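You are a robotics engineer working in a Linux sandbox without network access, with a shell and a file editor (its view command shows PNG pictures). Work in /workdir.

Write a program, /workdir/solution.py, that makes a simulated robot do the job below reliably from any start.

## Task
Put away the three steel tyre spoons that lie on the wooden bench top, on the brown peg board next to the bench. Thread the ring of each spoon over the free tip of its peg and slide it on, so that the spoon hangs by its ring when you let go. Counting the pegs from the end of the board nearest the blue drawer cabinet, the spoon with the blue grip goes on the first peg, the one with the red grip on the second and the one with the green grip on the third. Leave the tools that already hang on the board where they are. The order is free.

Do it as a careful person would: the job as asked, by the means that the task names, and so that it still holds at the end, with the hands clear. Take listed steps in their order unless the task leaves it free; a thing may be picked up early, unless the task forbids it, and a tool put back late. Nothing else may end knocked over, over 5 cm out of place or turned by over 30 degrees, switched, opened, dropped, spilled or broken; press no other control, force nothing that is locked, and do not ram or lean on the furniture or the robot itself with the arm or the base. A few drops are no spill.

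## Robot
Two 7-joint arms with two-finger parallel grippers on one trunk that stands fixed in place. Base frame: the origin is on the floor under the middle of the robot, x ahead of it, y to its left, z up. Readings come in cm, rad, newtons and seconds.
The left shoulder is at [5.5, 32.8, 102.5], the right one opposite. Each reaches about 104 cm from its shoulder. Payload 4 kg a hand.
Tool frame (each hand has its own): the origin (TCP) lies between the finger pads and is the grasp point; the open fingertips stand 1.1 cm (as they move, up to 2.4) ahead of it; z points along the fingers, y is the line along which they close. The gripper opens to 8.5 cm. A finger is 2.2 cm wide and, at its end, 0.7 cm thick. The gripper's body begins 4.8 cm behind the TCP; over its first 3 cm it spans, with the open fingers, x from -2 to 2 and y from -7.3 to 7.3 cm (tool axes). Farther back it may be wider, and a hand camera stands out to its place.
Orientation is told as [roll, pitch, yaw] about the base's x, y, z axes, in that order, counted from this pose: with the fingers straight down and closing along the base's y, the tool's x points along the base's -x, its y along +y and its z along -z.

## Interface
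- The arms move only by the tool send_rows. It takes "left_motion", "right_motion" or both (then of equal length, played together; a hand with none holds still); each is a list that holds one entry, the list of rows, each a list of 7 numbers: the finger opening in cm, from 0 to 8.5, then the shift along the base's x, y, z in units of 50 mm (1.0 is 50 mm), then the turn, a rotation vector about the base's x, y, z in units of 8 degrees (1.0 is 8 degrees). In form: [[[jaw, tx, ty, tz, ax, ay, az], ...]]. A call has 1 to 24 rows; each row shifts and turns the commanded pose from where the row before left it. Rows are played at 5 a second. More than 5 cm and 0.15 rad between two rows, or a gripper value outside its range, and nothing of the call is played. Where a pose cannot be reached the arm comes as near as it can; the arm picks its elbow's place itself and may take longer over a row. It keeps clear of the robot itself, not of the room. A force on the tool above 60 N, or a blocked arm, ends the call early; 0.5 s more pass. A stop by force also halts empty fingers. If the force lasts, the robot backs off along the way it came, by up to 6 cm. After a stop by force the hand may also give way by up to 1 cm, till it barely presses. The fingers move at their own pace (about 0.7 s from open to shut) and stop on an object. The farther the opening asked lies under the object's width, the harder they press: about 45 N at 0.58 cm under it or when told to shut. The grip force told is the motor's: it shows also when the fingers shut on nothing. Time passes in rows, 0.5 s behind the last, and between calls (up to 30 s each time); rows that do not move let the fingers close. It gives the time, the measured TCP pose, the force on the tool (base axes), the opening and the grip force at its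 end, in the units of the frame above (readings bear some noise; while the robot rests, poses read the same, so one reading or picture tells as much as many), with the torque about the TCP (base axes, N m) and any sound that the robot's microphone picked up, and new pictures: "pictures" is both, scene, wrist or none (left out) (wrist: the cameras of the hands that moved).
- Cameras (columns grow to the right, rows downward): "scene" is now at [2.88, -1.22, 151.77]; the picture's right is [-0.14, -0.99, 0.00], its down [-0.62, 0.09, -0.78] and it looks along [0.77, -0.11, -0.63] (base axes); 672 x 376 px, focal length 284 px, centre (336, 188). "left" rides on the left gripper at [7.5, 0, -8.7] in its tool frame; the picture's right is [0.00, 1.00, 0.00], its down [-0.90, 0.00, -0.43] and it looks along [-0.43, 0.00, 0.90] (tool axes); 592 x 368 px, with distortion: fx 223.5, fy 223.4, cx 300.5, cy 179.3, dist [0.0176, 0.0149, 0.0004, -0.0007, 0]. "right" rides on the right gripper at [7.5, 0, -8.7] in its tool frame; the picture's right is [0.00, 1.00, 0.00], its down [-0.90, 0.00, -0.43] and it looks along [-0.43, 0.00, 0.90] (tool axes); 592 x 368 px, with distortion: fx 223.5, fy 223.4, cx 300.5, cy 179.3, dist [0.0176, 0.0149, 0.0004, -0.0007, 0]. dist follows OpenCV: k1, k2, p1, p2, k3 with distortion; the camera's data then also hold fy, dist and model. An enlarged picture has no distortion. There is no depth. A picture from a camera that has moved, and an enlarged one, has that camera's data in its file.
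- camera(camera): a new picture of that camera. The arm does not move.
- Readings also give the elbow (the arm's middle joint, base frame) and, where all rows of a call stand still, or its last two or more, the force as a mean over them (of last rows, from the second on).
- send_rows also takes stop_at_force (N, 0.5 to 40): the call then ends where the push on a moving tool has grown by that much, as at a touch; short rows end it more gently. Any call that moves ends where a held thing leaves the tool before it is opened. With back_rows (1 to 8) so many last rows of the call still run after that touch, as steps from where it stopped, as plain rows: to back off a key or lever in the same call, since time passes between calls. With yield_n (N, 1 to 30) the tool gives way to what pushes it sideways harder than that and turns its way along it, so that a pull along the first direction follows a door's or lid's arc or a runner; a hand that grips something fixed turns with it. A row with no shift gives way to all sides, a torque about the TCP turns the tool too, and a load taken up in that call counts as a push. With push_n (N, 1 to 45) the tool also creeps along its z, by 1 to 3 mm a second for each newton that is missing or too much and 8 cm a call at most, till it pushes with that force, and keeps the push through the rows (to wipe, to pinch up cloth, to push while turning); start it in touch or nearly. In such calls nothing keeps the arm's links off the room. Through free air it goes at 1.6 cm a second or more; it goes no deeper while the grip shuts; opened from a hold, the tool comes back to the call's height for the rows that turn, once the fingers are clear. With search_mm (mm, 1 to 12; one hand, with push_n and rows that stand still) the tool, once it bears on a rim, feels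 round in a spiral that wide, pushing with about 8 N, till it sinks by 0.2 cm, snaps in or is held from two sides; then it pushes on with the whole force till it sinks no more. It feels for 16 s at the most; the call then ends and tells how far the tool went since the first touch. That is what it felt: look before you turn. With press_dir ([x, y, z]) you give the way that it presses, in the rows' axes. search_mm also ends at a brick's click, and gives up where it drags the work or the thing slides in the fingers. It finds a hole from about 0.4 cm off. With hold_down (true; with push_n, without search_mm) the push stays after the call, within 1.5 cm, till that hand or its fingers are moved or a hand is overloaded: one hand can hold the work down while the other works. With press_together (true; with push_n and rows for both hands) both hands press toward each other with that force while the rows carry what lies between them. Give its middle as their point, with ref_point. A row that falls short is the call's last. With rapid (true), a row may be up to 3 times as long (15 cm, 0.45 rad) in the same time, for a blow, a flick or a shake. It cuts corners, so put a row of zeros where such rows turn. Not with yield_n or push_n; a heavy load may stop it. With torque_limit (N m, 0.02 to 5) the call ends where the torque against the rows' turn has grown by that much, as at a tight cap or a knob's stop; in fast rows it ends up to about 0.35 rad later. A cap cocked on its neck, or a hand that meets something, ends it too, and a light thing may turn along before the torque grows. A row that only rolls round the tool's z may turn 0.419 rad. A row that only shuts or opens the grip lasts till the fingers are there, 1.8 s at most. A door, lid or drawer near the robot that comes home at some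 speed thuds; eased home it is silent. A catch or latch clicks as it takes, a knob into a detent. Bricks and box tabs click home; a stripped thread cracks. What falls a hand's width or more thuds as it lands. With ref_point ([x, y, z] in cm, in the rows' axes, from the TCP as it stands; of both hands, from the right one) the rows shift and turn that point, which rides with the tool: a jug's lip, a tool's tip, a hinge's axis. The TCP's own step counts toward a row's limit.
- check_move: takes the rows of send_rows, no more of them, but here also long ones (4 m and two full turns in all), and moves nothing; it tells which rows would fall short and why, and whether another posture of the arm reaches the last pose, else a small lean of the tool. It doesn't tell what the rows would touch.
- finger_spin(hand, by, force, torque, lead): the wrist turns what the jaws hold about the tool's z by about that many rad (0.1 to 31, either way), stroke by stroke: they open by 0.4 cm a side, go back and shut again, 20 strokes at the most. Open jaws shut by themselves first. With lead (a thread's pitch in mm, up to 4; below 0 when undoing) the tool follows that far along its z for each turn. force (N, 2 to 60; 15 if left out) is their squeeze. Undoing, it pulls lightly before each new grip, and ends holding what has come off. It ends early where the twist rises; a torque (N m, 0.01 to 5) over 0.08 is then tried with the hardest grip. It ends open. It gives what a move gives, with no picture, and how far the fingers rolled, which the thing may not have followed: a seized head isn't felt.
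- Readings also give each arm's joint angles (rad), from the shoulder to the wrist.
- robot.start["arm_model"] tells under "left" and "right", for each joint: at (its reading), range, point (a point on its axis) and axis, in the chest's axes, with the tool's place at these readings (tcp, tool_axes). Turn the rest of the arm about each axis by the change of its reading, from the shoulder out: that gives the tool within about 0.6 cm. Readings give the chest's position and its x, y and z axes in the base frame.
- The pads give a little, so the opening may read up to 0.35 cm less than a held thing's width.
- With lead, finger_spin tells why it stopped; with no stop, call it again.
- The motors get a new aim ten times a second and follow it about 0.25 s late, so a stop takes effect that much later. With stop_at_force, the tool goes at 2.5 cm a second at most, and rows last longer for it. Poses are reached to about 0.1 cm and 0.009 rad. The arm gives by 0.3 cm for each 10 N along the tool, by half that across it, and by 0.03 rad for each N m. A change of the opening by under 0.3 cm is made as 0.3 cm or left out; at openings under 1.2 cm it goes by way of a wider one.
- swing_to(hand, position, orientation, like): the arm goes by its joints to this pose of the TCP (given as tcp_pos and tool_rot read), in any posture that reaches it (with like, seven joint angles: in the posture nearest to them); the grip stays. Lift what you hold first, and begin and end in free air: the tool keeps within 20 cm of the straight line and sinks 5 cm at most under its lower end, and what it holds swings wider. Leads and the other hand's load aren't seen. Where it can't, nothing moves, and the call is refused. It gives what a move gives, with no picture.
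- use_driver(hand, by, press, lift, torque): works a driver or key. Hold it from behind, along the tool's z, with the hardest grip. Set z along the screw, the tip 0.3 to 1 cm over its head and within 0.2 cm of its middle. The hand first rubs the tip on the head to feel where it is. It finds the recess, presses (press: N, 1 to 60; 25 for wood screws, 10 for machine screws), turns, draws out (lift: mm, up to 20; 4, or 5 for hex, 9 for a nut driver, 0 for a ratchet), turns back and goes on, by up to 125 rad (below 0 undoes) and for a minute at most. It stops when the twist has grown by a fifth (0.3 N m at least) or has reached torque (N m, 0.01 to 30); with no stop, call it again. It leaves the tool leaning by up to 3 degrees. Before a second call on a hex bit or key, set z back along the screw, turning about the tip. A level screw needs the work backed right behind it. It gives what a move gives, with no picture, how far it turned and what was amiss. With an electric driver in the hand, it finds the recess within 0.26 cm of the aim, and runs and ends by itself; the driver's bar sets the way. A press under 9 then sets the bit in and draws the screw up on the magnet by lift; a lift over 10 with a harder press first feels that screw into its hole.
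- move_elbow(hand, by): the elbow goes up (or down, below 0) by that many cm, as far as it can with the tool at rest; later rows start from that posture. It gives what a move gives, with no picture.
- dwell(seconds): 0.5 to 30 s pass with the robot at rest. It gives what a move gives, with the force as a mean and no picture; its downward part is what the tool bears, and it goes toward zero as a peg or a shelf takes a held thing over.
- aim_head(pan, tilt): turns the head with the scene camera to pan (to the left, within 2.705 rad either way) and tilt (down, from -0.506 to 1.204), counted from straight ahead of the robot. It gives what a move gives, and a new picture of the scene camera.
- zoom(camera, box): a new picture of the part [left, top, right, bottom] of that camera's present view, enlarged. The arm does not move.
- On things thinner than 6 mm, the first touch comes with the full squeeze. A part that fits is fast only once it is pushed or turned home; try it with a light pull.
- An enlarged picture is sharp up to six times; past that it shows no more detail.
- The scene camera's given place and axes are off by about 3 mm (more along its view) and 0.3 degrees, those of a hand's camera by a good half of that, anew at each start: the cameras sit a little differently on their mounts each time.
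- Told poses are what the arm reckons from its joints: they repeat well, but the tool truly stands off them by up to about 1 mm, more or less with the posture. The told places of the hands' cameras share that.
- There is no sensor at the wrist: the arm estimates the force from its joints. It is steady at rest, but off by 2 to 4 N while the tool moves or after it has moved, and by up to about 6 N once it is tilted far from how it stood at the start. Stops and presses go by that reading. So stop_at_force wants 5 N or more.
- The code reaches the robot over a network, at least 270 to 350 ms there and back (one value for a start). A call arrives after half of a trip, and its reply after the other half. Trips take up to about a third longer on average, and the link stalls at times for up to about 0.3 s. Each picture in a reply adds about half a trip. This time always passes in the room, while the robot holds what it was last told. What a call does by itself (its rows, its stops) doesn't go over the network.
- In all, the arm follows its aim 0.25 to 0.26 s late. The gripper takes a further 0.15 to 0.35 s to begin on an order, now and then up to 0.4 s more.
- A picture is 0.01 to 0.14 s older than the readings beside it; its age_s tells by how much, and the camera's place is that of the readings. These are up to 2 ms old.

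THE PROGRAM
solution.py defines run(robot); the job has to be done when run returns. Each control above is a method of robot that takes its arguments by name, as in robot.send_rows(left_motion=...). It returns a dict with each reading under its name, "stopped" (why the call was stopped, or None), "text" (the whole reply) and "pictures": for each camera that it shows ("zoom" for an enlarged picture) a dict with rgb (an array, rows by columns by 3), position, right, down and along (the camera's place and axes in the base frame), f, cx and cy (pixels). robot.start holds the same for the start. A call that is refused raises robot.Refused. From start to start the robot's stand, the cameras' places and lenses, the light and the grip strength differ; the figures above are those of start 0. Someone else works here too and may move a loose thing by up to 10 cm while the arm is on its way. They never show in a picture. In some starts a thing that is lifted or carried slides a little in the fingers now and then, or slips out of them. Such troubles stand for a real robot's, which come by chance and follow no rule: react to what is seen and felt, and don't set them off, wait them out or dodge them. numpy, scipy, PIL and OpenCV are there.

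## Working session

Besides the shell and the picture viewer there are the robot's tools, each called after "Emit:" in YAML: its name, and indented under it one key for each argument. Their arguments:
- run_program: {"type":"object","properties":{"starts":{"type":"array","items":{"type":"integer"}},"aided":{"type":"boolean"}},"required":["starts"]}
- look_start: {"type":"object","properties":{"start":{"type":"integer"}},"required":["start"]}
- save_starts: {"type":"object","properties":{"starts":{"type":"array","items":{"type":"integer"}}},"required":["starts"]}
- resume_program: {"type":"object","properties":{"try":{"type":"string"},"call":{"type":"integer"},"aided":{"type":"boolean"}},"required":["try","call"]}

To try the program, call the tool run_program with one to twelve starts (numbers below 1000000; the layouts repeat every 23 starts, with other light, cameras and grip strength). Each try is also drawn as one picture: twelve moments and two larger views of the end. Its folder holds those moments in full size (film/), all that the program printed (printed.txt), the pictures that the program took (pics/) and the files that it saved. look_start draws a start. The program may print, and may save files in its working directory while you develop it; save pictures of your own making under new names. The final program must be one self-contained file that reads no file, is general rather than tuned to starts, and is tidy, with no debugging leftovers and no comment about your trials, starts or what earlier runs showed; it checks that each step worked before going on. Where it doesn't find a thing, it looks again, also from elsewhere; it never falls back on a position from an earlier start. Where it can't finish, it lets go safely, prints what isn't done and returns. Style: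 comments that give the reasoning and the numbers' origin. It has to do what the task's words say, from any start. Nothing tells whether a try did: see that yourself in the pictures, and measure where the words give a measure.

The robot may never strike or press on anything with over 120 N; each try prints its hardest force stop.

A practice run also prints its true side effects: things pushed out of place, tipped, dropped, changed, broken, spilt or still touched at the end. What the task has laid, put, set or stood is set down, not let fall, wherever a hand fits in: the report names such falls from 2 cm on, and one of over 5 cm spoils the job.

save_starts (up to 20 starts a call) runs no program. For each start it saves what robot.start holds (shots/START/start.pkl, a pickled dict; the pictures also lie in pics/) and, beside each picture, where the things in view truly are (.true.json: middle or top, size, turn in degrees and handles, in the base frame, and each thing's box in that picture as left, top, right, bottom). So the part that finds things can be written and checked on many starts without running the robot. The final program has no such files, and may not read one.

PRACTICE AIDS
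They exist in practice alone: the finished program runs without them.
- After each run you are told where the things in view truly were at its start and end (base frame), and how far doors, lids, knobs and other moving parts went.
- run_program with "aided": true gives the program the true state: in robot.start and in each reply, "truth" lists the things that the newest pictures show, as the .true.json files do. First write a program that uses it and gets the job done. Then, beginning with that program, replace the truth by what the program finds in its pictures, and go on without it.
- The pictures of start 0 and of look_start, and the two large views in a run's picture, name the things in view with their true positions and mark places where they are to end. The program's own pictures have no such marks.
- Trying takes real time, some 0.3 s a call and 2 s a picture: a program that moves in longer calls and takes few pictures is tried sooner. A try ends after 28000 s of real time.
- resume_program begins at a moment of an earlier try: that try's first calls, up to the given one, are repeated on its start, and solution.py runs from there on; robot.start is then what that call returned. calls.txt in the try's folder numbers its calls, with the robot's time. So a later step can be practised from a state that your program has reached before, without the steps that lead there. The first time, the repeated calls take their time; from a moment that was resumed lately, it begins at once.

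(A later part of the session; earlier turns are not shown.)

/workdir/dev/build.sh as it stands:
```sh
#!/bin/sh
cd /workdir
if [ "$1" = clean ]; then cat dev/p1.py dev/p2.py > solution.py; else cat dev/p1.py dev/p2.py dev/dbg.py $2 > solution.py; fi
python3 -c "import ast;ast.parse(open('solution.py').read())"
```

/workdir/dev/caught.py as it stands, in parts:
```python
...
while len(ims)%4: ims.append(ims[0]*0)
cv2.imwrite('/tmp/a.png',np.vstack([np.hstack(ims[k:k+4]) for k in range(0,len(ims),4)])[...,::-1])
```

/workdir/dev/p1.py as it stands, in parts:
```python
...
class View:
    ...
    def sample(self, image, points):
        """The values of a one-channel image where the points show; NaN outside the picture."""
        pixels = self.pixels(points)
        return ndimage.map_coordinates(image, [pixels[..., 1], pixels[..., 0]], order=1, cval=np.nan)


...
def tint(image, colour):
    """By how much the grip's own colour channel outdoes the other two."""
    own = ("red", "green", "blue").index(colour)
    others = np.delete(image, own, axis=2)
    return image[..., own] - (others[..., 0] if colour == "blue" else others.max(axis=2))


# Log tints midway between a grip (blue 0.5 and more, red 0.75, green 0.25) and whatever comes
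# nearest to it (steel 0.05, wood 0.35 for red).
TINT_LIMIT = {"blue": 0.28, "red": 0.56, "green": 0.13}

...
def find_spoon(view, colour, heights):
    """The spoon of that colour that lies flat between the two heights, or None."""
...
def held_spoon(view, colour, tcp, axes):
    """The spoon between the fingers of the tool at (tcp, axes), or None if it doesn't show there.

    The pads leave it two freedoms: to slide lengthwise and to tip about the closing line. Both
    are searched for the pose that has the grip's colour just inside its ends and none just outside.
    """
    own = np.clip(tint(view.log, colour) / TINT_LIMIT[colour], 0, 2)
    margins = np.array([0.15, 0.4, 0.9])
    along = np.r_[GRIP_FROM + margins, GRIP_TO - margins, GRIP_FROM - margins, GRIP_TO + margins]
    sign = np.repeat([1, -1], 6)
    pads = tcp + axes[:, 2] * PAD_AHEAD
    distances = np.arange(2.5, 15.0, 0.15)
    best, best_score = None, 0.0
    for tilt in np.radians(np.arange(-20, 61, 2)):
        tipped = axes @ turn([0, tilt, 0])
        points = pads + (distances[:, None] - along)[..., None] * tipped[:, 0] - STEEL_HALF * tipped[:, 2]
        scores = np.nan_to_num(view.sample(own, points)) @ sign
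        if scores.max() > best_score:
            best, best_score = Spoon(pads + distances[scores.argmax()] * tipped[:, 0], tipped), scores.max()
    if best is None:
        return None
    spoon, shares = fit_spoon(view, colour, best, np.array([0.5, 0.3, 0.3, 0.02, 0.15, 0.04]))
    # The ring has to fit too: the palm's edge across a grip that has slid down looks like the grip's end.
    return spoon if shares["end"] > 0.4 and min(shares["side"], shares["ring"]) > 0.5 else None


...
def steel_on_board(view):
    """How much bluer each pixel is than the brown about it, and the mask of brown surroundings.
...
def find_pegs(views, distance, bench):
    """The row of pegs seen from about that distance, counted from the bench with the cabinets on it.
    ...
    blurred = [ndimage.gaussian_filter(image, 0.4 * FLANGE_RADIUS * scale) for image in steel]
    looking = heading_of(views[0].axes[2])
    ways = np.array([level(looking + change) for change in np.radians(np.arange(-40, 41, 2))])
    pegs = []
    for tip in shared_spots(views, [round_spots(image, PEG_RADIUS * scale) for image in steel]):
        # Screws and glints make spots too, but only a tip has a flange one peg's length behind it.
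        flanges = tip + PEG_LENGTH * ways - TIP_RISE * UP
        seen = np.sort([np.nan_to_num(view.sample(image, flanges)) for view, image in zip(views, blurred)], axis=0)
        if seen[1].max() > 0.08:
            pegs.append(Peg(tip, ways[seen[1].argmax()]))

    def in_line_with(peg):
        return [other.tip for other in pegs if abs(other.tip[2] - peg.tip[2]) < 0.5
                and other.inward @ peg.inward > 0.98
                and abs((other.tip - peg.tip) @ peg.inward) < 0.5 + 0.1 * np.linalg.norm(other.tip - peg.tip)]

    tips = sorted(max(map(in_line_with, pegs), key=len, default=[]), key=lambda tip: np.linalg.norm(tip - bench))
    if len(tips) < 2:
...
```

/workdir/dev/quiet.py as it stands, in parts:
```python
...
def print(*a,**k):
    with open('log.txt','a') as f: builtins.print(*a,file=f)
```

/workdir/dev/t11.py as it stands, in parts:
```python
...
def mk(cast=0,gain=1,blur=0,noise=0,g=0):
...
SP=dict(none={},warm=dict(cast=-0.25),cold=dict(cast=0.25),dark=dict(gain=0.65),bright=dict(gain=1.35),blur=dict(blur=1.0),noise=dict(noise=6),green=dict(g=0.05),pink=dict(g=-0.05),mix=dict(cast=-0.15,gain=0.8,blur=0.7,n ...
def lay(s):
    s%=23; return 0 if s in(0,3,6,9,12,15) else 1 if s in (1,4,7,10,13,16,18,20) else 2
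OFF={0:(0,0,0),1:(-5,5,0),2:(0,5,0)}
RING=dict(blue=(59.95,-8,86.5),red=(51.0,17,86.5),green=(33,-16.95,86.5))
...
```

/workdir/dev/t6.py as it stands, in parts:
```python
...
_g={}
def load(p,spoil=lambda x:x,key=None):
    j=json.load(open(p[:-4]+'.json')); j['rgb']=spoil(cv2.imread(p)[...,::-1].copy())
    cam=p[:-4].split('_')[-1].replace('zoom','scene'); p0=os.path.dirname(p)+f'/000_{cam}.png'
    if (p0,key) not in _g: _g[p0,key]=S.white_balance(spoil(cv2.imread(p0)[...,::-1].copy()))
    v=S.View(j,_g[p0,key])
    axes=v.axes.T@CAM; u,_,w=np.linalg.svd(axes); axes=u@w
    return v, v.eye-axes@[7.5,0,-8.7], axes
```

```bash
cd /workdir && sed -n 345,676p dev/p2.py
```

```text
        """Whether the spoon shows upright before the board, with its ring round its peg's rod."""
        peg = self.pegs[PEG_OF[colour]]
        axes = upright(peg.inward)
        rest = peg.tip - (TIP_RISE + HOLE_RADIUS - PEG_RADIUS) * UP
        self.right.jaw = WIDE
        for sideways in (0.0, 2.0):
            self.right.move(rest - 8 * peg.inward - 6 * UP + sideways * axes[:, 1], axes)
            view = self.right.look()
            for depth in (4.5, 2.5, 6.5):
                guess = Spoon(rest + depth * peg.inward, axes)
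                spoon, shares = fit_spoon(view, colour, guess, np.array([0.5, 0.5, 2, 0.1, 0.05, 0.05]))
                miss = (spoon.ring - rest) @ axes
                if min(shares.values()) > 0.5 and np.hypot(*miss[:2]) < 0.6 and TIP_RUN < miss[2] < PEG_LENGTH:
                    return True
        return False

    # ---- at the bench

    def room(self, arm, spoon, hold):
        """The least of the hand's gap to the drawers' knobs, the arm's spare reach and its spare twist."""
        tcp = grasp_point(spoon, hold)
        front = np.max((tcp + HAND_OUTLINE @ spoon.axes.T) @ self.cabinets.toward)
        return min(self.cabinets.distance - KNOB_DEPTH - front, arm.spare_reach(tcp + 4 * UP) + 1.5,
                   10 * (3.05 - abs(arm.twist(Pose(tcp, spoon.axes)))))

    def best_hold(self, arm, spoon, holds):
        """The head's picture is off by up to a centimetre at the cabinets; twice that is kept free."""
        return next((hold for hold in holds if self.room(arm, spoon, hold) > 2.0), None)

    def still_there(self, arm, spoon):
        """The spoon's pose from close above; someone may have moved it while the hand came down."""
        seen, shares = fit_spoon(arm.look(), self.colour, spoon, np.array([0.5, 0.5, 0.2, 0.01, 0.01, 0.05]))
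        if not outline_shows(shares) or np.linalg.norm(seen.ring - spoon.ring) > 0.7:
            raise Setback("it no longer lies where it did")
        return Spoon(seen.ring, flat(heading_of(seen.axes[:, 0])))

    def tip_over(self, arm):
        """Push a spoon that stands on its edge between the fingers over, toward the bench's middle."""
        across = arm.axes[:, 1] * np.copysign(1, (self.mid_bench - arm.tcp) @ arm.axes[:, 1])
        # Pushed at the height of its middle, it falls by itself after half a centimetre.
        arm.move(arm.tcp + (NARROW / 2 + 1) * across - 0.4 * UP, step=0.5, guard=10)

    def grasp(self, arm, spoon, hold):
        """Come down on a lying spoon, looking on the way, and shut the fingers on it."""
        self.go_home(arm)
        arm.jaw = NARROW
        for _ in range(3):
            # From 12 up the camera takes in a ring that lies up to 10 ahead. For each centimetre more,
            # down the shaft or where the arm falls short, the hand has to tip forward by 0.04.
            hover = arm.within_reach(grasp_point(spoon, hold) + 12 * UP)
            beyond = max((spoon.ring - hover) @ spoon.axes[:, 0] - 10, 0)
            arm.move(hover, pitched(camera_heading(spoon.axes), 0.04 * beyond))
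            expected = spoon
            spoon, on_edge = spoon_below(arm.look(), self.colour, (self.height - 4, self.height + 4))
            if spoon is None:
                raise Setback("it doesn't show under the hand")
            if self.room(arm, spoon, hold) < 0.5:
                raise Setback("it now lies where this grasp has no room")
            if np.linalg.norm(spoon.ring - expected.ring) < 2.5:
                break
        # At 2 above the grasp the fingertips still clear anything that lies flat on the bench.
        arm.move(grasp_point(spoon, hold) + 2 * UP, spoon.axes, guard=15)
        if on_edge:
            self.tip_over(arm)
            raise Setback("it stood on its edge and had to be tipped flat")
        spoon = self.still_there(arm, spoon)
        arm.move(grasp_point(spoon, hold) + 1.2 * UP, spoon.axes)
        # A grip is only 1 thick and the picture has its height to 0.5, so the bench is found by touch.
        touched = arm.sink(3.4, 0.2)
        height = arm.tcp[2] - TIPS_AHEAD + GRIP_HALF
        if not touched or height > spoon.ring[2] + 0.9:
            raise Setback("the fingertips didn't meet the bench beside it")
        self.height, self.felt = min(height, self.height) if self.felt else height, True
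        arm.move(arm.tcp + TIPS_LIFT * UP)
        spoon = self.still_there(arm, spoon)
        self.held = Spoon((spoon.ring - arm.tcp) @ arm.axes, np.eye(3))
        # A finger that came down on something else holds the spoon that much nearer its tip.
        self.seated = pad_depth(self.held) - (height - self.height)
        arm.set_jaw(0.0)
        if not SHAFT_WIDTH - 0.4 < arm.reading("opening") < GRIP_WIDTH + 0.4:
            arm.set_jaw(NARROW)
            raise Setback("the fingers didn't shut on it")

    def way_up(self, top=np.pi / 2 + LEAN):
        """Poses over mid-bench from flat to the top pitch and on up. Until the spoon is upright its
        blade keeps 4 above the wood, so that it hasn't far to fall if it leaves the fingertips."""
        heading = self.right.outward(self.mid_bench)
        overhang, tilt = BLADE_END[self.colour] - self.held.ring[0], max(tilt_of(self.held), 0)
        poses = []
        for pitch in (0.0, 1.0, top):
            height = self.height + 4 + PAD_AHEAD * np.cos(pitch) + overhang * np.sin(min(pitch + tilt, np.pi / 2))
            poses.append(Pose(np.r_[self.mid_bench[:2], height], pitched(heading, pitch)))
        return poses + [Pose(self.mid_bench, poses[-1].axes)]

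    def stand_up(self):
        """Lift the grasped spoon and turn it upright while it is still over the bench.

        Held flat, it leaves the fingertips if it slides by a centimetre. Upright, it slides lengthwise
        and its ring is too wide to pass the fingers, so only in that pose is it carried over the floor.
        """
        low, *rest = self.way_up()
        self.right.move(self.right.tcp + 4 * UP, step=1.5)
        # Heading outward, the hand tips in the arm's own plane and the wrist needn't spin round.
        self.right.move(*low)
        self.right.follow(rest)
        self.check_hold()
        if pad_depth(self.held) - self.seated > self.most_creep:
            # The limit eases, lest a camera that reads deep should turn down every grasp.
            self.most_creep += 0.05
            raise Setback("it sits too near the fingertips")

    def set_down(self, arm):
        """Lower the flat spoon onto what is under it and let go. A drooping blade just swivels up."""
        above = arm.tcp[2] - self.height - PAD_AHEAD
        if above < 1.5 or not arm.sink(above - 0.8, 1.0, force=15):
            arm.sink(2.0, 0.2)
        arm.set_jaw(NARROW)

    def lay_back(self, arm):
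        """Put the held spoon back on the bench, retracing the way up from wherever it has got to."""
        if self.at_board(arm):
            self.go_front()
        if pitch_of(arm.axes) > 0.1:
            try:
                self.look_in_hand(arm)
                way = self.way_up()
            except Setback:
                # Behind the pads it is hidden, and hangs by its ring with nearly its whole length. Should
                # it drop through, a blade that trails by 15 degrees topples it away from the bench's edge.
                self.held = Spoon(np.array([1.0, 0.0, 0.0]), np.eye(3))
                way = self.way_up(top=np.radians(75))
            arm.follow([pose for pose in way[::-1] if pitch_of(pose.axes) < pitch_of(arm.axes) + 0.1])
        self.set_down(arm)

    def draw_out(self, spoon):
        """Press on the nearer end of a spoon that lies close by the drawers, and draw it 6 away from them."""
        toward = self.cabinets.toward
        spots = spoon.ring - np.outer([GRIP_FROM + 2, BLADE_END[self.colour] - 6], spoon.axes[:, 0])
        if self.cabinets.distance - np.max(spots @ toward) > 15:
            raise Blocked("neither hand can reach it where it lies")
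        # Tipped by 0.7, the hand has its camera right over the fingertips, whose lower edge presses.
        axes = pitched(heading_of(toward), 0.7)
        tcp = spots[np.argmin(spots @ toward)] + GRIP_HALF * UP - axes @ [-1.1, 0, TIPS_AHEAD + TIPS_LIFT]
        in_reach = self.right.spare_reach(tcp - self.right.hand_length * (axes[:, 2] + UP)) > 3
        arm = self.right if in_reach else self.left
        self.go_home(self.right)
        arm.move(tcp - 10 * toward + 10 * UP, axes)
        arm.set_jaw(0.0)
        arm.move(tcp + 1.5 * UP, guard=15)
        # A touch higher up than the spoon would be on a knob, and to pull at that would open a drawer.
        if arm.sink(3.0, 0.2) and arm.tcp[2] < tcp[2] + 0.7:
            arm.follow([Pose(arm.tcp - 0.3 * UP, axes), Pose(arm.tcp - 0.3 * UP - 6 * toward, axes)], step=1.0)
        arm.follow([Pose(arm.tcp + UP, axes), Pose(tcp - 10 * toward + 10 * UP, axes)])
        arm.set_jaw(NARROW)
        self.go_home(arm)

    def shift(self, spoon):
        """Move a spoon to mid-bench if it lies too near the drawers, too far left or the wrong way round."""
        for arm in (self.right, self.left):
            hold = self.best_hold(arm, spoon, HOLDS_TO_SHIFT)
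            if hold:
                break
        else:
            self.draw_out(spoon)
            return
        self.go_home(self.right)
        self.grasp(arm, spoon, hold)
        # A centimetre and a half clears the bench and the other spoons, and stays under the knobs.
        arm.move(arm.tcp + 1.5 * UP, step=1.0)
        heading = self.right.outward(self.mid_bench)
        place = self.mid_bench + (HOLDS_TO_HANG[0] - hold) * level(heading)
        arm.move(np.r_[place[:2], arm.tcp[2] + 1], flat(heading), step=2.0)
        self.set_down(arm)
        self.go_home(arm)

    def pick(self):
        """Find the spoon and take it with the right hand as it has to be held for hanging."""
        for _ in range(5):
            spoon = self.locate(self.colour)
            if spoon is None:
                raise Blocked("it isn't to be seen on the bench")
            hold = self.best_hold(self.right, spoon, HOLDS_TO_HANG)
            if hold:
                self.grasp(self.right, spoon, hold)
                return
            self.shift(spoon)
        raise Setback("it couldn't be brought within reach")

    def clear_away(self):
        """Whatever state a step ended in: leave the hands empty and off the bench."""
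        for arm in (self.left, self.right):
            # The spoon may slip out on its way down, too; that ends the move, and the rest is done anew.
            for _ in range(3):
                try:
                    if arm.holding:
                        self.lay_back(arm)
                    if arm.jaw < NARROW:
                        arm.set_jaw(NARROW)
                    self.go_home(arm)
                    break
                except Setback as setback:
                    print(f"While clearing the {arm.side} hand: {setback}")
            else:
                raise Setback(f"the {arm.side} hand couldn't be cleared")

    # ---- at the board

    def bring_ring(self, peg, place, lean=LEAN, **options):
        """Put the ring's middle at place with the spoon leaning so much, however it sits in the fingers."""
        axes = pitched(heading_of(peg.inward), np.pi / 2 + lean - tilt_of(self.held))
        self.right.move(place - axes @ self.held.ring, axes, **options)

    def ring_miss(self, peg, place):
        """Where the ring is from place: upward, sideways and toward the board."""
        return (self.right.tcp + self.right.axes @ self.held.ring - place) @ upright(peg.inward)

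    def thread(self, peg):
        """Pass the ring over the peg's tip, slide it to the middle of the rod and lower it onto it."""
        # Sinking as it goes in, the hole passes the tip dead centre and then clears the rod by 0.4.
        passage = 2.0 * peg.inward - TIP_RISE / 2 * UP
        before, behind = peg.tip - passage, peg.tip + passage
        middle = peg.tip - TIP_RISE * UP + PEG_LENGTH / 2 * peg.inward
        play = HOLE_RADIUS - PEG_RADIUS
        self.bring_ring(peg, before - 6.0 * peg.inward)
        self.check_hold()
        for _ in range(5):
            self.bring_ring(peg, before, step=1.5)
            self.check_hold()
            if np.hypot(*self.ring_miss(peg, before)[:2]) < play / 3:
                break
        else:
            raise Setback("its ring couldn't be lined up with the peg")
        # Whether or not a push ends this move, the picture decides: a ring that meets the tip may also
        # tip back in the fingers unfelt.
        with suppress(Setback):
            self.bring_ring(peg, behind, step=0.5, guard=7)
        self.check_hold()
        miss = self.ring_miss(peg, behind)
        if np.hypot(*miss[:2]) > play + 0.4 or miss[2] < -1.0:
            raise Missed("its ring didn't go over the peg's tip")
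        self.bring_ring(peg, middle, lean=0.0, step=0.5, guard=10)
        borne = self.right.sink(play + 0.7, 0.1)
        self.look_in_hand(self.right)
        miss = self.ring_miss(peg, middle - play * UP)
        if np.hypot(*miss[:2]) > (0.6 if borne else 0.35) or abs(miss[2]) > 2.5:
            raise Missed("its ring didn't come to rest on the peg")

    def unthread(self, peg):
        """Draw the held spoon back from the board, lifting its ring over the tip if it is on the peg."""
        with suppress(Setback):
            self.look_in_hand(self.right)
        miss = self.ring_miss(peg, peg.tip - TIP_RISE / 2 * UP)
        if miss[2] > -0.5:
            self.right.move(self.right.tcp - upright(peg.inward)[:, :2] @ miss[:2], step=0.3)
        if miss[2] > -5.0:
            self.right.move(self.right.tcp - (miss[2] + 5.0) * peg.inward, step=0.5, guard=15)

    def hang(self):
        """Carry the upright spoon to its peg, thread it, let go and see that it hangs."""
        peg = self.pegs[PEG_OF[self.colour]]
        self.go_front()
        try:
            self.thread(peg)
        except Setback as setback:
            if self.right.holding:
                self.unthread(peg)
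                raise
            # It may have come loose with its ring already on the peg.
            print(f"{self.colour} spoon: {setback}")
        self.right.set_jaw(NARROW)
        self.right.move(self.right.tcp - 4 * peg.inward, step=1.0)
        if not self.hangs(self.colour):
            raise Setback("it doesn't hang on its peg")
        self.waiting.remove(self.colour)
        self.go_front()

    # ---- the whole

    def put_away(self, colour):
        """Hang one spoon, beginning afresh from a new look at the bench after each setback."""
        self.colour = colour
        # Many attempts are allowed, since a spoon left lying at mid-bench would be in the others' way.
        for _ in range(20):
            try:
                self.pick()
                self.stand_up()
                self.hang()
                return
            except Setback as setback:
                print(f"{colour} spoon: {setback}")
                self.clear_away()
                if isinstance(setback, Blocked):
                    return
                if isinstance(setback, Missed):
                    with suppress(Setback):
                        self.survey_pegs()
                    self.go_front()

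    def do(self):
        """Survey bench and board, hang the spoons, and look the row over once more at the end."""
        # The left hand only helps out. It first draws back from the drawers, as a swing needs room.
        self.left.move(HOME["left"])
        self.left.take_posture()
        self.right.take_posture()
        self.survey_bench()
        self.survey_pegs()
        self.go_front()
        order = list(self.waiting)
        # A spoon that is hidden or hemmed in gets its turn again when the others are off the bench.
        for _ in order:
            tried = list(self.waiting)
            for colour in tried:
                self.put_away(colour)
            self.go_front()
            self.waiting = [colour for colour in order if not self.hangs(colour)]
            self.go_front()
            if self.waiting in ([], tried):
                break


def run(robot):
    job = Job(robot)
    try:
        job.do()
    except Setback as setback:
        print(f"Giving up: {setback}")
        if job.colour is not None:
            with suppress(Setback):
                job.clear_away()
    for colour in PEG_OF:
        print(f"Not done: the {colour} spoon is not on its peg." if colour in job.waiting
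              else f"The {colour} spoon hangs on peg {PEG_OF[colour] + 1}.")
```

```bash
cd /workdir && cat dev/t11.py && cat dev/t6.py | head -40 && cat dev/x7.py && cat dev/dbg.py && ls keep runs | head -100
```

```text
import sys,glob; sys.path.insert(0,'/workdir/dev')
from t6 import *
from multiprocessing import Pool
from collections import Counter
rng=np.random.default_rng(0)
def mk(cast=0,gain=1,blur=0,noise=0,g=0):
    def f(im):
        x=im.astype(np.float32)
        if blur: x=cv2.GaussianBlur(x,(0,0),blur)
        white=x.min(2)>250
        x=x*gain*np.exp([-cast/2,g,cast/2]); x[white]=np.maximum(x[white],min(255,255*gain*1.3))
        if noise: x=x+rng.normal(0,noise,x.shape)
        return np.clip(x,0,255).astype(np.uint8)
    return f
SP=dict(none={},warm=dict(cast=-0.25),cold=dict(cast=0.25),dark=dict(gain=0.65),bright=dict(gain=1.35),blur=dict(blur=1.0),noise=dict(noise=6),green=dict(g=0.05),pink=dict(g=-0.05),mix=dict(cast=-0.15,gain=0.8,blur=0.7,noise=4))
def lay(s):
    s%=23; return 0 if s in(0,3,6,9,12,15) else 1 if s in (1,4,7,10,13,16,18,20) else 2
OFF={0:(0,0,0),1:(-5,5,0),2:(0,5,0)}
RING=dict(blue=(59.95,-8,86.5),red=(51.0,17,86.5),green=(33,-16.95,86.5))
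def one(a):
    d,k=a; s=int(d.split('start')[-1]); off=np.array(OFF[lay(s)]); bad=[]
    fs=sorted(glob.glob(d+'/pics/*.png'))[3:]; L=lambda i:load(fs[i],mk(**SP[k]),k)
    if 'zoom' not in fs[5] or 'right' not in fs[7]: return d,k,['skip']
    for i,c in enumerate(S.PEG_OF):
        if S.find_spoon(L(2*i)[0],c,(65.,105.)) is None: bad.append('head_'+c)
        sp=S.lying_spoon(L(2*i+1)[0],c,(65.,105.))
        if sp is None: bad.append('zoom_'+c)
        elif np.linalg.norm(sp.ring-RING[c]-off)>3: bad.append('zoomERR_%s_%.1f'%(c,np.linalg.norm(sp.ring-RING[c]-off)))
    cab=S.find_cabinets(L(6)[0],np.array([43.3,-0.3,86.5])+off)
    if cab is None or abs(cab.distance-67.7-off[0])>2: bad.append('cab_%s'%(cab and round(cab.distance-67.7-off[0],1)))
    mid=np.array([44,10,132.]); tips=np.array([[76.8,-41.9-8.6*j,138.5] for j in range(3)])+off
    row,_=S.find_pegs([L(i)[0] for i in range(7,11)],35.,mid)
    if not row: bad.append('far')
    elif np.linalg.norm(row[0].tip-tips[0])>2 or np.linalg.norm(row[1].tip-tips[1])>2: bad.append('farERR')
    row,b=S.find_pegs([L(i)[0] for i in range(11,15)],19.,mid)
    if not b or len(row)<3: bad.append('near%d%s'%(len(row),b))
    elif np.abs(np.array([p.tip for p in row[:3]])-tips).max()>0.7: bad.append('nearERR')
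    if len(fs)!=51: return d,k,bad
    for j,c in enumerate(('red','blue','green')):
        o=15+11*j
        sp=S.lying_spoon(L(o+2)[0],c,(82.5,90.5))
        if sp is None: bad.append('hover_'+c)
        else:
            for i in (3,4):
                seen,sh=S.fit_spoon(L(o+i)[0],c,sp,np.array([0.5,0.5,0.2,0.01,0.01,0.05]))
                if not S.outline_shows(sh) or np.linalg.norm(seen.ring-sp.ring)>0.7: bad.append('still_'+c)
                sp=S.Spoon(seen.ring,S.flat(S.heading_of(seen.axes[:,0])))
        for i in range(5,10):
            v,tcp,axes=L(o+i); h=S.held_spoon(v,c,tcp,axes)
            if h is None: bad.append('held_'+c)
        peg=row[S.PEG_OF[c]] if len(row)>=3 and b else S.Peg(tips[S.PEG_OF[c]],np.array([1.,0,0]))
        axes=S.upright(peg.inward); rest=peg.tip-(S.TIP_RISE+S.HOLE_RADIUS-S.PEG_RADIUS)*S.UP
        for i in (o+10,48+j):
            v=L(i)[0]
            for depth in (4.5,2.5,6.5):
                sp,sh=S.fit_spoon(v,c,S.Spoon(rest+depth*peg.inward,axes),np.array([0.5,0.5,2,0.1,0.05,0.05])); m=(sp.ring-rest)@axes
                if min(sh.values())>0.5 and np.hypot(*m[:2])<0.6 and 1<m[2]<9: break
            else: bad.append('hangs_'+c)
    return d,k,bad
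if __name__=='__main__':
    ks=sys.argv[1:] or list(SP)
    with Pool(2) as P:
        for k in ks:
            res=P.map(one,[(d,k) for d in sorted(glob.glob('runs/02[79]_*'))],1)
            print(k,{d.split('start')[-1]:dict(Counter(b)) for d,_,b in res if b and b!=['skip']},flush=True)
import sys,json,cv2,os,numpy as np
sys.path.insert(0,'/workdir')
import solution as S
np.set_printoptions(precision=2,suppress=True,linewidth=170)
CAM=np.array([[0,1,0],[-0.9026,0,-0.4305],[-0.4305,0,0.9026]])
_g={}
def load(p,spoil=lambda x:x,key=None):
    j=json.load(open(p[:-4]+'.json')); j['rgb']=spoil(cv2.imread(p)[...,::-1].copy())
    cam=p[:-4].split('_')[-1].replace('zoom','scene'); p0=os.path.dirname(p)+f'/000_{cam}.png'
    if (p0,key) not in _g: _g[p0,key]=S.white_balance(spoil(cv2.imread(p0)[...,::-1].copy()))
    v=S.View(j,_g[p0,key])
    axes=v.axes.T@CAM; u,_,w=np.linalg.svd(axes); axes=u@w
    return v, v.eye-axes@[7.5,0,-8.7], axes

def run(robot):
    job = Job(robot); job.right.jaw = 0.0
    job.height = 86.55; job.mid_bench = np.array([44.6, 10.0, 132.0]); job.colour = 'green'; job.seated = 1.9
    job.clear_away()
    print(job.locate('green'))


# ---- development wrapper
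import pickle, builtins, time as _time, traceback
_run = run
def _log(*a):
    with open('log.txt', 'a') as f: builtins.print(*a, file=f)
def print(*a):
    _log('>>', *a); builtins.print(*a)
np.set_printoptions(precision=2, suppress=True, linewidth=170)
def _trace(cls, name):
    f = getattr(cls, name)
    static = isinstance(cls.__dict__[name], staticmethod)
    def g(*a, **k):
        r = f(*a, **k)
        out = r
        if isinstance(r, Spoon): out = ('ring', r.ring, 'u', r.axes[:, 0].round(3))
        _log('   ', name, [x for x in a if isinstance(x, (str, float))], '->', out)
        return r
    setattr(cls, name, staticmethod(g) if static else g)
for _n in ('locate', 'hangs', 'still_there', 'ring_miss', 'best_hold'): _trace(Job, _n)
_lih = Job.look_in_hand
def _l(self, arm):
    _lih(self, arm); _log('    in_hand', self.held.ring, 'tilt %.1f' % np.degrees(tilt_of(self.held)), 'creep %.2f' % (pad_depth(self.held) - self.seated))
Job.look_in_hand = _l
_ls = lying_spoon
def lying_spoon(*a):
    r = _ls(*a); _log('    lying', a[1], r and (r.ring, r.axes[:, 0])); return r
_sb = Job.survey_bench
def _s(self):
    _sb(self); _log('    bench', self.height, self.cabinets, self.mid_bench, self.waiting)
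Job.survey_bench = _s
_fp = find_pegs
def find_pegs(*a):
    r = _fp(*a); _log('    pegs', [p.tip for p in r[0]], r[0][0].inward if r[0] else '', r[1]); return r
_call = Link.call
def _c(self, control, **k):
    r = _call(self, control, **k)
    self.n = getattr(self, 'n', 0) + 1
    h = 'left' if 'left_motion' in k or k.get('hand') == 'left' or k.get('camera') == 'left' else 'right'
    R = self.readings
    _log(self.n, control, h[0], R['time'], R[h + '_tcp_pos'], 'F', R[h + '_contact_force'], 'w', R[h + '_opening'], R[h + '_grip_force'], 'q', np.array(R[h + '_joint angles']), (r.get('stopped') or '')[:110],
         [l for l in r['text'].split('\n') if 'sound' in l or 'hear' in l or 'microph' in l] or '')
    if r.get('pictures'):
        pickle.dump({**R, **r}, open('%03d.pkl' % self.n, 'wb'))
    return r
Link.call = _c
keep:
029_150
029_8123
029_987654

runs:
002_start1
003_start0
004_start0
005_start1
005_start2
005_start3
005_start4
005_start5
005_start6
005_start7
005_start9
007_start4
008_start4
009_start11
009_start2
009_start3
009_start5
009_start6
009_start7
009_start8
009_start9
010_start11
010_start7
010_start8
011_start11
011_start7
012_start11
012_start3
012_start4
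013_start11
013_start4
014_start0
015_start11
015_start12
015_start13
015_start14
015_start15
015_start3
015_start4
015_start8
016_start1
017_start11
017_start13
017_start14
017_start16
017_start17
017_start18
017_start4
017_start8
018_start17
019_start17
020_start40
020_start41
020_start46
020_start57
020_start63
020_start72
020_start85
020_start91
021_start1003
021_start12345
021_start23000
021_start2417
021_start3890
021_start48211
021_start5126
021_start7741
021_start77702
021_start9058
022_start12345
023_start9058
024_start9058
025_start5126
026_start12345
027_start104
027_start1529
027_start233
027_start2688
027_start31415
027_start358
027_start471
027_start589
027_start612
027_start654321
027_start747
027_start866
028_start104
028_start1529
029_start123456
029_start150
029_start19999
029_start27182
029_start305
029_start40404
```

```bash
cd /workdir && cat > dev/t12.py <<'E'
import sys,glob; sys.path.insert(0,'/workdir/dev')
from t6 import *
from t11 import lay,OFF,RING
for d in sorted(glob.glob('runs/02[79]_*')):
    s=int(d.split('start')[-1]); off=np.array(OFF[lay(s)])
    fs=sorted(glob.glob(d+'/pics/*.png'))[3:]
    v=load(fs[0])[0]
    out=[]
    for c,u in (('red',[1,0,0]),('blue',[1,0,0]),('green',[0,-1,0])):
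        t=S.tint(v.log,c)
        ring=np.array(RING[c])+off; u=np.array(u,float); w=np.cross(S.UP,u)
        g=ring-np.outer(np.linspace(4.5,9.5,8),u)+0.5*S.UP
        wood=np.vstack([g+k*w for k in (-4,-3,3,4)])
        out.append('%s %.2f wood %.2f/%.2f %s'%(c,np.median(v.sample(t,g)),np.median(v.sample(t,wood)),np.max(v.sample(t,wood)), S.find_spoon(v,c,(65.,105.)) is not None))
    print(s,' | '.join(out), _g[d+'/pics/000_scene.png',None] if False else '')
E
python3 dev/t12.py; grep -n "aim_head" runs/029_start987654/calls.txt | tail -20; cat runs/029_start987654/printed.txt
```

```text
104 red 0.89 wood 0.24/0.26 True | blue 0.83 wood -0.57/-0.51 True | green 0.28 wood -0.24/-0.00 True 
1529 red 0.98 wood 0.27/0.28 True | blue 0.83 wood -0.57/-0.52 True | green 0.26 wood -0.26/-0.00 True 
233 red 1.03 wood 0.30/0.31 True | blue 0.80 wood -0.57/-0.52 True | green 0.33 wood -0.29/0.00 True 
2688 red 0.89 wood 0.26/0.28 True | blue 0.63 wood -0.58/-0.52 True | green 0.30 wood -0.25/-0.00 True 
31415 red 0.94 wood 0.25/0.26 True | blue 0.86 wood -0.58/-0.52 True | green 0.33 wood -0.24/-0.00 True 
358 red 0.94 wood 0.25/0.27 True | blue 0.75 wood -0.59/-0.54 True | green 0.31 wood -0.24/-0.03 True 
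471 red 1.01 wood 0.26/0.28 True | blue 0.83 wood -0.58/-0.52 True | green 0.32 wood -0.25/-0.03 True 
589 red 1.02 wood 0.27/0.28 True | blue 0.82 wood -0.59/-0.52 True | green 0.33 wood -0.26/-0.00 True 
612 red 0.95 wood 0.27/0.30 True | blue 0.76 wood -0.59/-0.52 True | green 0.32 wood -0.25/-0.04 True 
654321 red 1.00 wood 0.26/0.27 True | blue 0.87 wood -0.58/-0.51 True | green 0.36 wood -0.25/0.00 True 
747 red 1.00 wood 0.27/0.29 True | blue 0.79 wood -0.58/-0.51 True | green 0.32 wood -0.27/0.00 True 
866 red 0.86 wood 0.26/0.27 True | blue 0.84 wood -0.56/-0.51 True | green 0.31 wood -0.25/0.00 True 
123456 red 0.96 wood 0.25/0.27 True | blue 0.90 wood -0.58/-0.52 True | green 0.35 wood -0.25/-0.00 True 
150 red 0.91 wood 0.23/0.25 True | blue 0.61 wood -0.54/-0.49 True | green 0.36 wood -0.23/0.00 True 
19999 red 0.91 wood 0.25/0.28 True | blue 0.82 wood -0.57/-0.51 True | green 0.33 wood -0.25/0.00 True 
27182 red 0.88 wood 0.25/0.26 True | blue 0.60 wood -0.57/-0.52 True | green 0.33 wood -0.24/0.00 True 
305 red 0.93 wood 0.24/0.26 True | blue 0.83 wood -0.58/-0.52 True | green 0.38 wood -0.24/-0.03 True 
40404 red 0.93 wood 0.24/0.25 True | blue 0.86 wood -0.57/-0.51 True | green 0.35 wood -0.23/-0.00 True 
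4242 red 0.96 wood 0.26/0.27 True | blue 0.85 wood -0.56/-0.50 True | green 0.34 wood -0.24/-0.01 True 
500001 red 0.67 wood 0.24/0.25 True | blue 0.85 wood -0.51/-0.47 True | green 0.26 wood -0.23/0.00 True 
5555 red 0.97 wood 0.25/0.26 True | blue 0.88 wood -0.58/-0.52 True | green 0.35 wood -0.25/-0.01 True 
6810 red 1.03 wood 0.27/0.28 True | blue 0.86 wood -0.59/-0.54 True | green 0.29 wood -0.26/-0.00 True 
8123 red 0.95 wood 0.25/0.27 True | blue 0.89 wood -0.59/-0.54 True | green 0.32 wood -0.24/-0.00 True 
987654 red 0.98 wood 0.26/0.28 True | blue 0.86 wood -0.56/-0.51 True | green 0.35 wood -0.25/-0.00 True 
4:4 22.2 s aim_head
6:6 24.3 s aim_head
8:8 26.4 s aim_head
10:10 28.4 s aim_head
29:29 55.4 s aim_head
48:48 99.0 s aim_head
79:79 157.5 s aim_head
95:95 193.2 s aim_head
112:112 230.1 s aim_head
113:113 231.9 s aim_head
114:114 234.1 s aim_head
122:122 248.4 s aim_head
161:161 323.7 s aim_head
162:162 325.5 s aim_head
163:163 327.7 s aim_head
red spoon: a move was stopped (stopped in row 6 (right hand): the held thing left the tool; the commanded pose is now the measured one)
blue spoon: a move was stopped (stopped in row 4 (right hand): the held thing left the tool; the commanded pose is now the measured one)
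blue spoon: a move was stopped (stopped in row 10 (right hand): the held thing left the tool; the commanded pose is now the measured one)
blue spoon: it isn't to be seen on the bench
blue spoon: it isn't to be seen on the bench
Not done: the blue spoon is not on its peg.
The red spoon hangs on peg 2.
The green spoon hangs on peg 3.
```

```bash
cd /workdir && cat > dev/t13.py <<'E'
import sys,glob; sys.path.insert(0,'/workdir/dev')
from t6 import *
d='runs/029_start500001'
fs=sorted(glob.glob(d+'/pics/*.png'))[3:]
v=load(fs[2])[0]
t=S.tint(v.log,'red')
im=np.hstack([v.rgb[...,::-1].astype(np.uint8), cv2.applyColorMap(np.clip(t*255,0,255).astype(np.uint8),cv2.COLORMAP_JET)])
m=np.hstack([np.repeat((t>l)[...,None]*255,3,2).astype(np.uint8) for l in (0.56,0.48)])
cv2.imwrite('/tmp/a.png',np.vstack([im,m]))
E
python3 dev/t13.py
```

```text
(no output)
```

View /tmp/a.png

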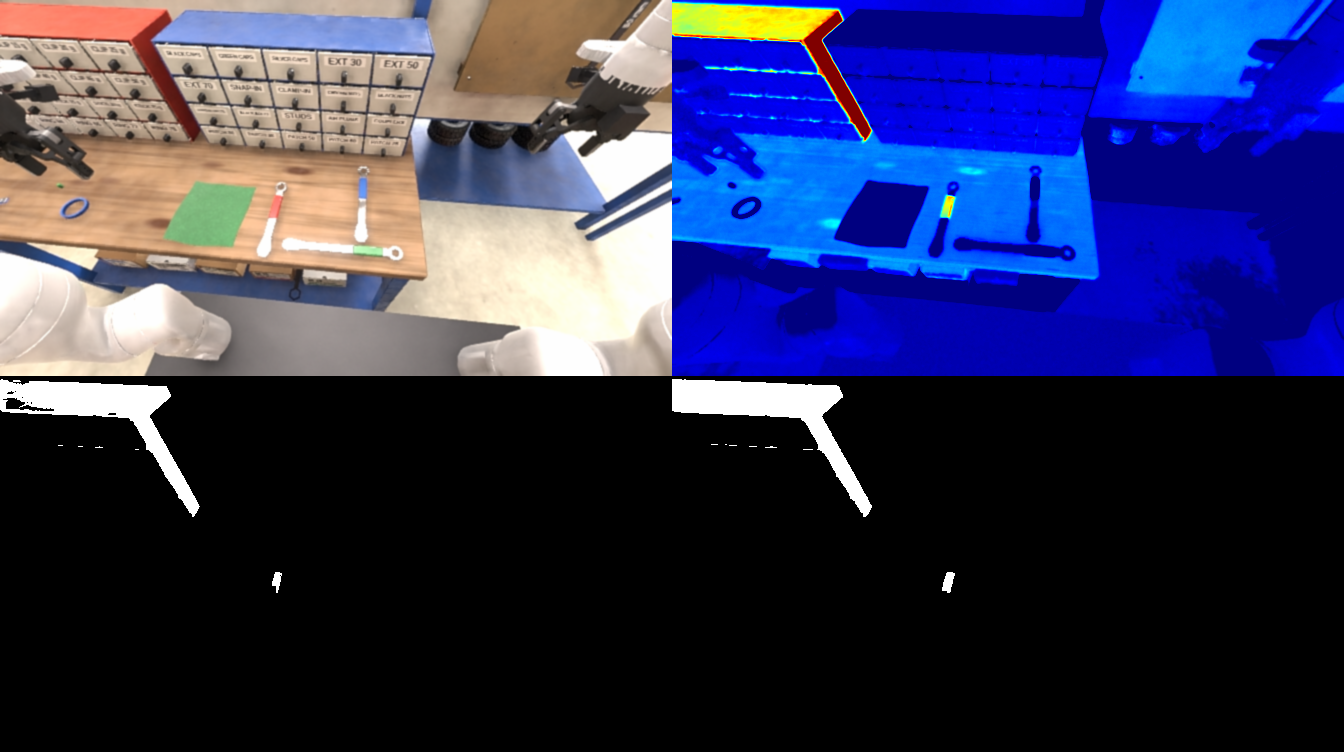

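```bash
cd /workdir && cat > dev/t13.py <<'E'
import sys,glob; sys.path.insert(0,'/workdir/dev')
from t6 import *
for d in sorted(glob.glob('runs/02[79]_*')):
    fs=sorted(glob.glob(d+'/pics/*.png'))[3:]
    if len(fs)<30: continue
    out=[]
    for i in (17,18,22,23):
        v=load(fs[i])[0]; t=S.tint(v.log,'red')
        out.append('%s'%np.round(1000*np.histogram(t,[0.3,0.36,0.42,0.48,0.56,0.64,3])[0]/t.size).astype(int))
    print(d[9:],*out)
d='runs/029_start5555'
fs=sorted(glob.glob(d+'/pics/*.png'))[3:]
_f=S.fit_spoon
def f(*a):
    r=_f(*a); print({k:round(float(x),2) for k,x in r[1].items()}); return r
S.fit_spoon=f
for j,c in enumerate(('red','blue','green')):
  for i in range(5,10):
    v,tcp,axes=load(fs[15+11*j+i]); print(c,fs[15+11*j+i][-13:],end=' '); S.held_spoon(v,c,tcp,axes)
E
python3 dev/t13.py
```

```text
start104 [25  1  0  0  0  9] [3 0 0 0 0 8] [ 1  1  1  1  1 25] [ 1  1  0  1  1 25]
start1529 [4 0 0 0 0 8] [ 1  1  0  1  0 20] [1 0 0 0 0 8] [ 2  0  0  1  0 20]
start233 [4 1 0 0 0 8] [ 2  1  0  1  0 20] [ 1  1  1  1  1 25] [ 1  1  1  1  1 25]
start2688 [4 2 0 0 0 8] [ 2  1  0  1  0 20] [ 1  1  1  1  1 25] [ 2  1  1  1  1 25]
start31415 [4 0 0 0 0 8] [ 2  1  0  0  0 21] [7 0 0 0 0 8] [13  0  0  0  0 21]
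start358 [3 1 0 0 0 8] [ 1  1  0  1  0 21] [ 1  1  1  1  1 25] [ 1  1  1  1  1 25]
start471 [3 3 0 0 0 8] [ 3  2  0  1  1 21] [10  1  1  1  1 24] [13  1  1  1  1 24]
start589 [4 1 0 0 0 8] [ 3  1  0  0  1 21] [ 2  1  1  1  1 24] [ 2  1  1  1  1 23]
start612 [3 1 0 0 0 8] [ 1  1  1  1  1 20] [ 1  1  1  1  1 22] [ 2  1  1  1  1 22]
start654321 [4 1 1 0 0 8] [ 2  1  1  1  0 20] [ 1  1  1  1  1 25] [ 2  1  1  1  1 25]
start747 [3 2 0 0 0 8] [ 1  1  0  1  2 33] [ 1  1  1  1  2 35] [ 2  1  1  1  2 44]
start866 [3 3 0 0 0 8] [ 3  1  0  1  0 20] [3 3 0 0 0 8] [ 3  2  0  1  0 21]
start123456 [4 1 0 0 0 8] [ 1  0  0  0  1 20] [ 1  1  1  1  1 25] [ 1  1  1  1  1 25]
start19999 [3 2 0 0 0 8] [ 2  1  0  1  0 21] [4 1 0 0 0 8] [ 2  1  0  1  0 20]
start27182 [3 3 0 0 0 8] [ 2  1  0  1  4 33] [ 1  1  0  1  4 32] [ 2  1  0  1  3 44]
start305 [3 0 0 0 0 8] [ 2  0  1  1  0 20] [ 1  1  1  1  1 24] [ 1  1  1  1  1 24]
start40404 [3 0 0 0 0 8] [ 2  1  0  0  1 20] [ 1  1  1  1  1 25] [ 1  1  1  1  0 26]
start4242 [3 1 0 0 0 8] [ 2  1  0  1  1 20] [ 2  1  1  1  1 24] [ 2  1  1  1  1 24]
start500001 [3 3 0 0 0 8] [ 3  1  0  0  0 21] [ 2  1  1  1  1 26] [ 3  1  1  1  1 26]
start5555 [4 1 0 0 0 8] [ 1  0  0  1  1 20] [ 1  1  1  1  1 25] [ 1  1  1  1  1 25]
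start6810 [3 3 0 0 0 8] [ 2  1  1  0  0 29] [ 2  1  0  0  1 30] [ 2  1  1  1  0 39]
start987654 [3 3 0 0 0 8] [ 2  1  0  1  0 20] [8 0 0 0 0 8] [ 3  1  1  0  1 20]
red 056_right.png {'side': 0.67, 'end': 1.0, 'ring': 0.94}
red 060_right.png {'side': 0.71, 'end': 1.0, 'ring': 1.0}
red 062_right.png {'side': 0.75, 'end': 1.0, 'ring': 0.94}
red 065_right.png {'side': 0.79, 'end': 1.0, 'ring': 0.97}
red 069_right.png {'side': 0.71, 'end': 1.0, 'ring': 0.91}
blue 096_right.png {'side': 0.5, 'end': 1.0, 'ring': 0.94}
blue 100_right.png {'side': 0.83, 'end': 1.0, 'ring': 1.0}
blue 102_right.png {'side': 0.83, 'end': 1.0, 'ring': 0.97}
blue 104_right.png {'side': 0.83, 'end': 1.0, 'ring': 1.03}
blue 108_right.png {'side': 0.79, 'end': 1.0, 'ring': 1.0}
green 133_right.png {'side': 0.62, 'end': 1.0, 'ring': 1.0}
green 136_right.png {'side': 0.75, 'end': 1.0, 'ring': 1.0}
green 138_right.png {'side': 0.83, 'end': 1.0, 'ring': 0.97}
green 141_right.png {'side': 0.75, 'end': 1.0, 'ring': 1.0}
green 144_right.png {'side': 0.79, 'end': 1.0, 'ring': 0.94}
```

```bash
cd /workdir && python3 - <<'E'
p='dev/p1.py'; s=open(p).read()
s=s.replace('''# Log tints midway between a grip (blue 0.5 and more, red 0.75, green 0.25) and whatever comes
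# nearest to it (steel 0.05, wood 0.35 for red).
TINT_LIMIT = {"blue": 0.28, "red": 0.56, "green": 0.13}''','''# Log tints midway between a grip with a sheen on it (blue 0.5, red 0.65, green 0.25) and whatever
# comes nearest to that (steel 0.05, wood 0.3 for red).
TINT_LIMIT = {"blue": 0.28, "red": 0.48, "green": 0.13}''')
s=s.replace('''return spoon if shares["end"] > 0.4 and min(shares["side"], shares["ring"]) > 0.5 else None''','''return spoon if min(shares["end"], shares["side"]) > 0.4 and shares["ring"] > 0.5 else None''')
open(p,'w').write(s)
E
dev/build.sh clean
cat > dev/t13.py <<'E'
import sys,glob; sys.path.insert(0,'/workdir/dev')
from t6 import *
from t11 import lay,OFF,mk,SP
from scipy import ndimage
k=sys.argv[1]
for d in sorted(glob.glob('runs/02[79]_*')):
    s=int(d.split('start')[-1]); off=np.array(OFF[lay(s)])
    fs=sorted(glob.glob(d+'/pics/*.png'))[3:]
    if 'zoom' not in fs[5] or 'right' not in fs[7]: continue
    tips=np.array([[76.8,-41.9-8.6*j,138.5] for j in range(3)])+off
    views=[load(fs[i],mk(**SP[k]),k)[0] for i in range(11,15)]
    R=[];F=[]
    for v in views:
        st,_=S.steel_on_board(v); scale=v.focal[0]/19; size=max(1.3,0.7*S.PEG_RADIUS*scale)
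        xx,yy,xy=(-size**2*ndimage.gaussian_filter(st,size,order=o) for o in ((0,2),(2,0),(1,1)))
        r=ndimage.maximum_filter((xx+yy)/2-np.hypot((xx-yy)/2,xy),11)
        R.append(v.sample(r,tips)); F.append(v.sample(ndimage.maximum_filter(ndimage.gaussian_filter(st,0.4*.9*scale),5),tips+[9,0,-.5]))
    print(s,'round(3rd best)',np.sort(np.nan_to_num(R),0)[1].round(3)*100,'flange',np.sort(np.nan_to_num(F),0)[1].round(2), len(S.find_pegs(views,19.,np.array([44,10,132.]))[0]))
E
python3 dev/t13.py none; python3 dev/t13.py mix
```

```text
104 round(3rd best) [12.8 13.7 13.1] flange [0.21 0.22 0.1 ] 3
1529 round(3rd best) [12.5 12.7 11.1] flange [0.21 0.19 0.11] 3
233 round(3rd best) [12.5 13.  12.1] flange [0.22 0.22 0.12] 3
2688 round(3rd best) [12.9 14.2 14.2] flange [0.19 0.24 0.12] 3
31415 round(3rd best) [12.7 13.7 12.2] flange [0.19 0.2  0.12] 3
358 round(3rd best) [11.4 13.8 11.3] flange [0.22 0.18 0.11] 3
471 round(3rd best) [12.7 13.2 11.7] flange [0.17 0.21 0.13] 3
589 round(3rd best) [12.9 14.1 13. ] flange [0.2  0.21 0.11] 3
612 round(3rd best) [12.7 13.4 12.5] flange [0.2  0.21 0.12] 3
654321 round(3rd best) [12.  13.2 12.1] flange [0.19 0.21 0.11] 3
747 round(3rd best) [11.5 12.6 11.6] flange [0.24 0.22 0.13] 3
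866 round(3rd best) [12.9 13.1 12.9] flange [0.24 0.19 0.12] 3
123456 round(3rd best) [11.6 12.8 12. ] flange [0.25 0.19 0.11] 3
150 round(3rd best) [13.4 15.3 14.5] flange [0.18 0.22 0.12] 3
19999 round(3rd best) [12.7 12.5  9.7] flange [0.23 0.19 0.12] 3
27182 round(3rd best) [13.  14.1 13.9] flange [0.17 0.18 0.09] 3
305 round(3rd best) [12.  12.6 11.8] flange [0.22 0.23 0.11] 3
40404 round(3rd best) [12.8 14.5 13.7] flange [0.21 0.21 0.11] 3
4242 round(3rd best) [12.8 14.6 -0.1] flange [0.2  0.15 0.08] 3
500001 round(3rd best) [12.1 12.8 11.4] flange [0.22 0.24 0.12] 3
5555 round(3rd best) [12.2 14.4 12.8] flange [0.21 0.2  0.15] 3
6810 round(3rd best) [13.2 14.3 13.3] flange [0.2  0.21 0.12] 3
8123 round(3rd best) [13.7 16.  12.9] flange [0.2 0.2 0.1] 3
987654 round(3rd best) [11.8 15.3 12.8] flange [0.2  0.2  0.13] 3
104 round(3rd best) [11.1 12.5 11.5] flange [0.19 0.21 0.09] 2
1529 round(3rd best) [10.6 11.8  9.9] flange [0.19 0.18 0.11] 3
233 round(3rd best) [10.9 11.9 10.3] flange [0.22 0.21 0.12] 3
2688 round(3rd best) [11.2 13.2 12.9] flange [0.18 0.24 0.11] 3
31415 round(3rd best) [11.1 12.4 10.8] flange [0.21 0.19 0.12] 3
358 round(3rd best) [10.7 12.7 11.2] flange [0.22 0.18 0.11] 3
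471 round(3rd best) [12.  12.2 10.8] flange [0.17 0.21 0.13] 3
589 round(3rd best) [11.  13.  12.2] flange [0.21 0.21 0.11] 3
612 round(3rd best) [10.8 12.3 12.5] flange [0.19 0.21 0.12] 3
654321 round(3rd best) [10.  11.7 11.4] flange [0.18 0.21 0.11] 3
747 round(3rd best) [ 9.6 11.6 11.1] flange [0.23 0.23 0.13] 3
866 round(3rd best) [11.7 12.4 12. ] flange [0.23 0.19 0.12] 3
123456 round(3rd best) [11.2 11.6 10.6] flange [0.24 0.19 0.1 ] 3
150 round(3rd best) [12.8 13.4 13.4] flange [0.18 0.22 0.12] 3
19999 round(3rd best) [11.3 11.2  9.9] flange [0.23 0.18 0.12] 3
27182 round(3rd best) [11.  12.3 12.1] flange [0.17 0.17 0.09] 2
305 round(3rd best) [10.8 11.9 11.2] flange [0.21 0.22 0.14] 3
40404 round(3rd best) [11.  13.8 12.7] flange [0.21 0.21 0.11] 3
4242 round(3rd best) [10.6 13.4 -0.1] flange [0.2  0.15 0.07] 3
500001 round(3rd best) [11.  10.9  9.5] flange [0.21 0.23 0.11] 3
5555 round(3rd best) [11.9 13.1 11.6] flange [0.21 0.2  0.15] 3
6810 round(3rd best) [11.6 13.6 13.4] flange [0.18 0.21 0.12] 3
8123 round(3rd best) [11.7 14.2 14.3] flange [0.19 0.21 0.1 ] 3
987654 round(3rd best) [10.4 13.2 11.6] flange [0.19 0.2  0.12] 3
```

```bash
cd /workdir && python3 - <<'E'
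p='dev/p1.py'; s=open(p).read()
s=s.replace('''        if seen[1].max() > 0.08:
''','''        if seen[1].max() > 0.055:       # a flange gives 0.1 to 0.2 as it is seen, the bare board 0.01
''')
open(p,'w').write(s)
E
dev/build.sh clean; time python3 dev/t11.py
```

```text
none {}
warm {}
cold {'500001': {'head_red': 1}}
dark {}
bright {'866': {'head_red': 1, 'cab_None': 1}, '500001': {'head_red': 1, 'head_green': 1, 'cab_None': 1}}
blur {}
noise {}
green {}
pink {}
mix {}
real	5m8.697s
user	9m54.748s
sys	0m12.206s
```

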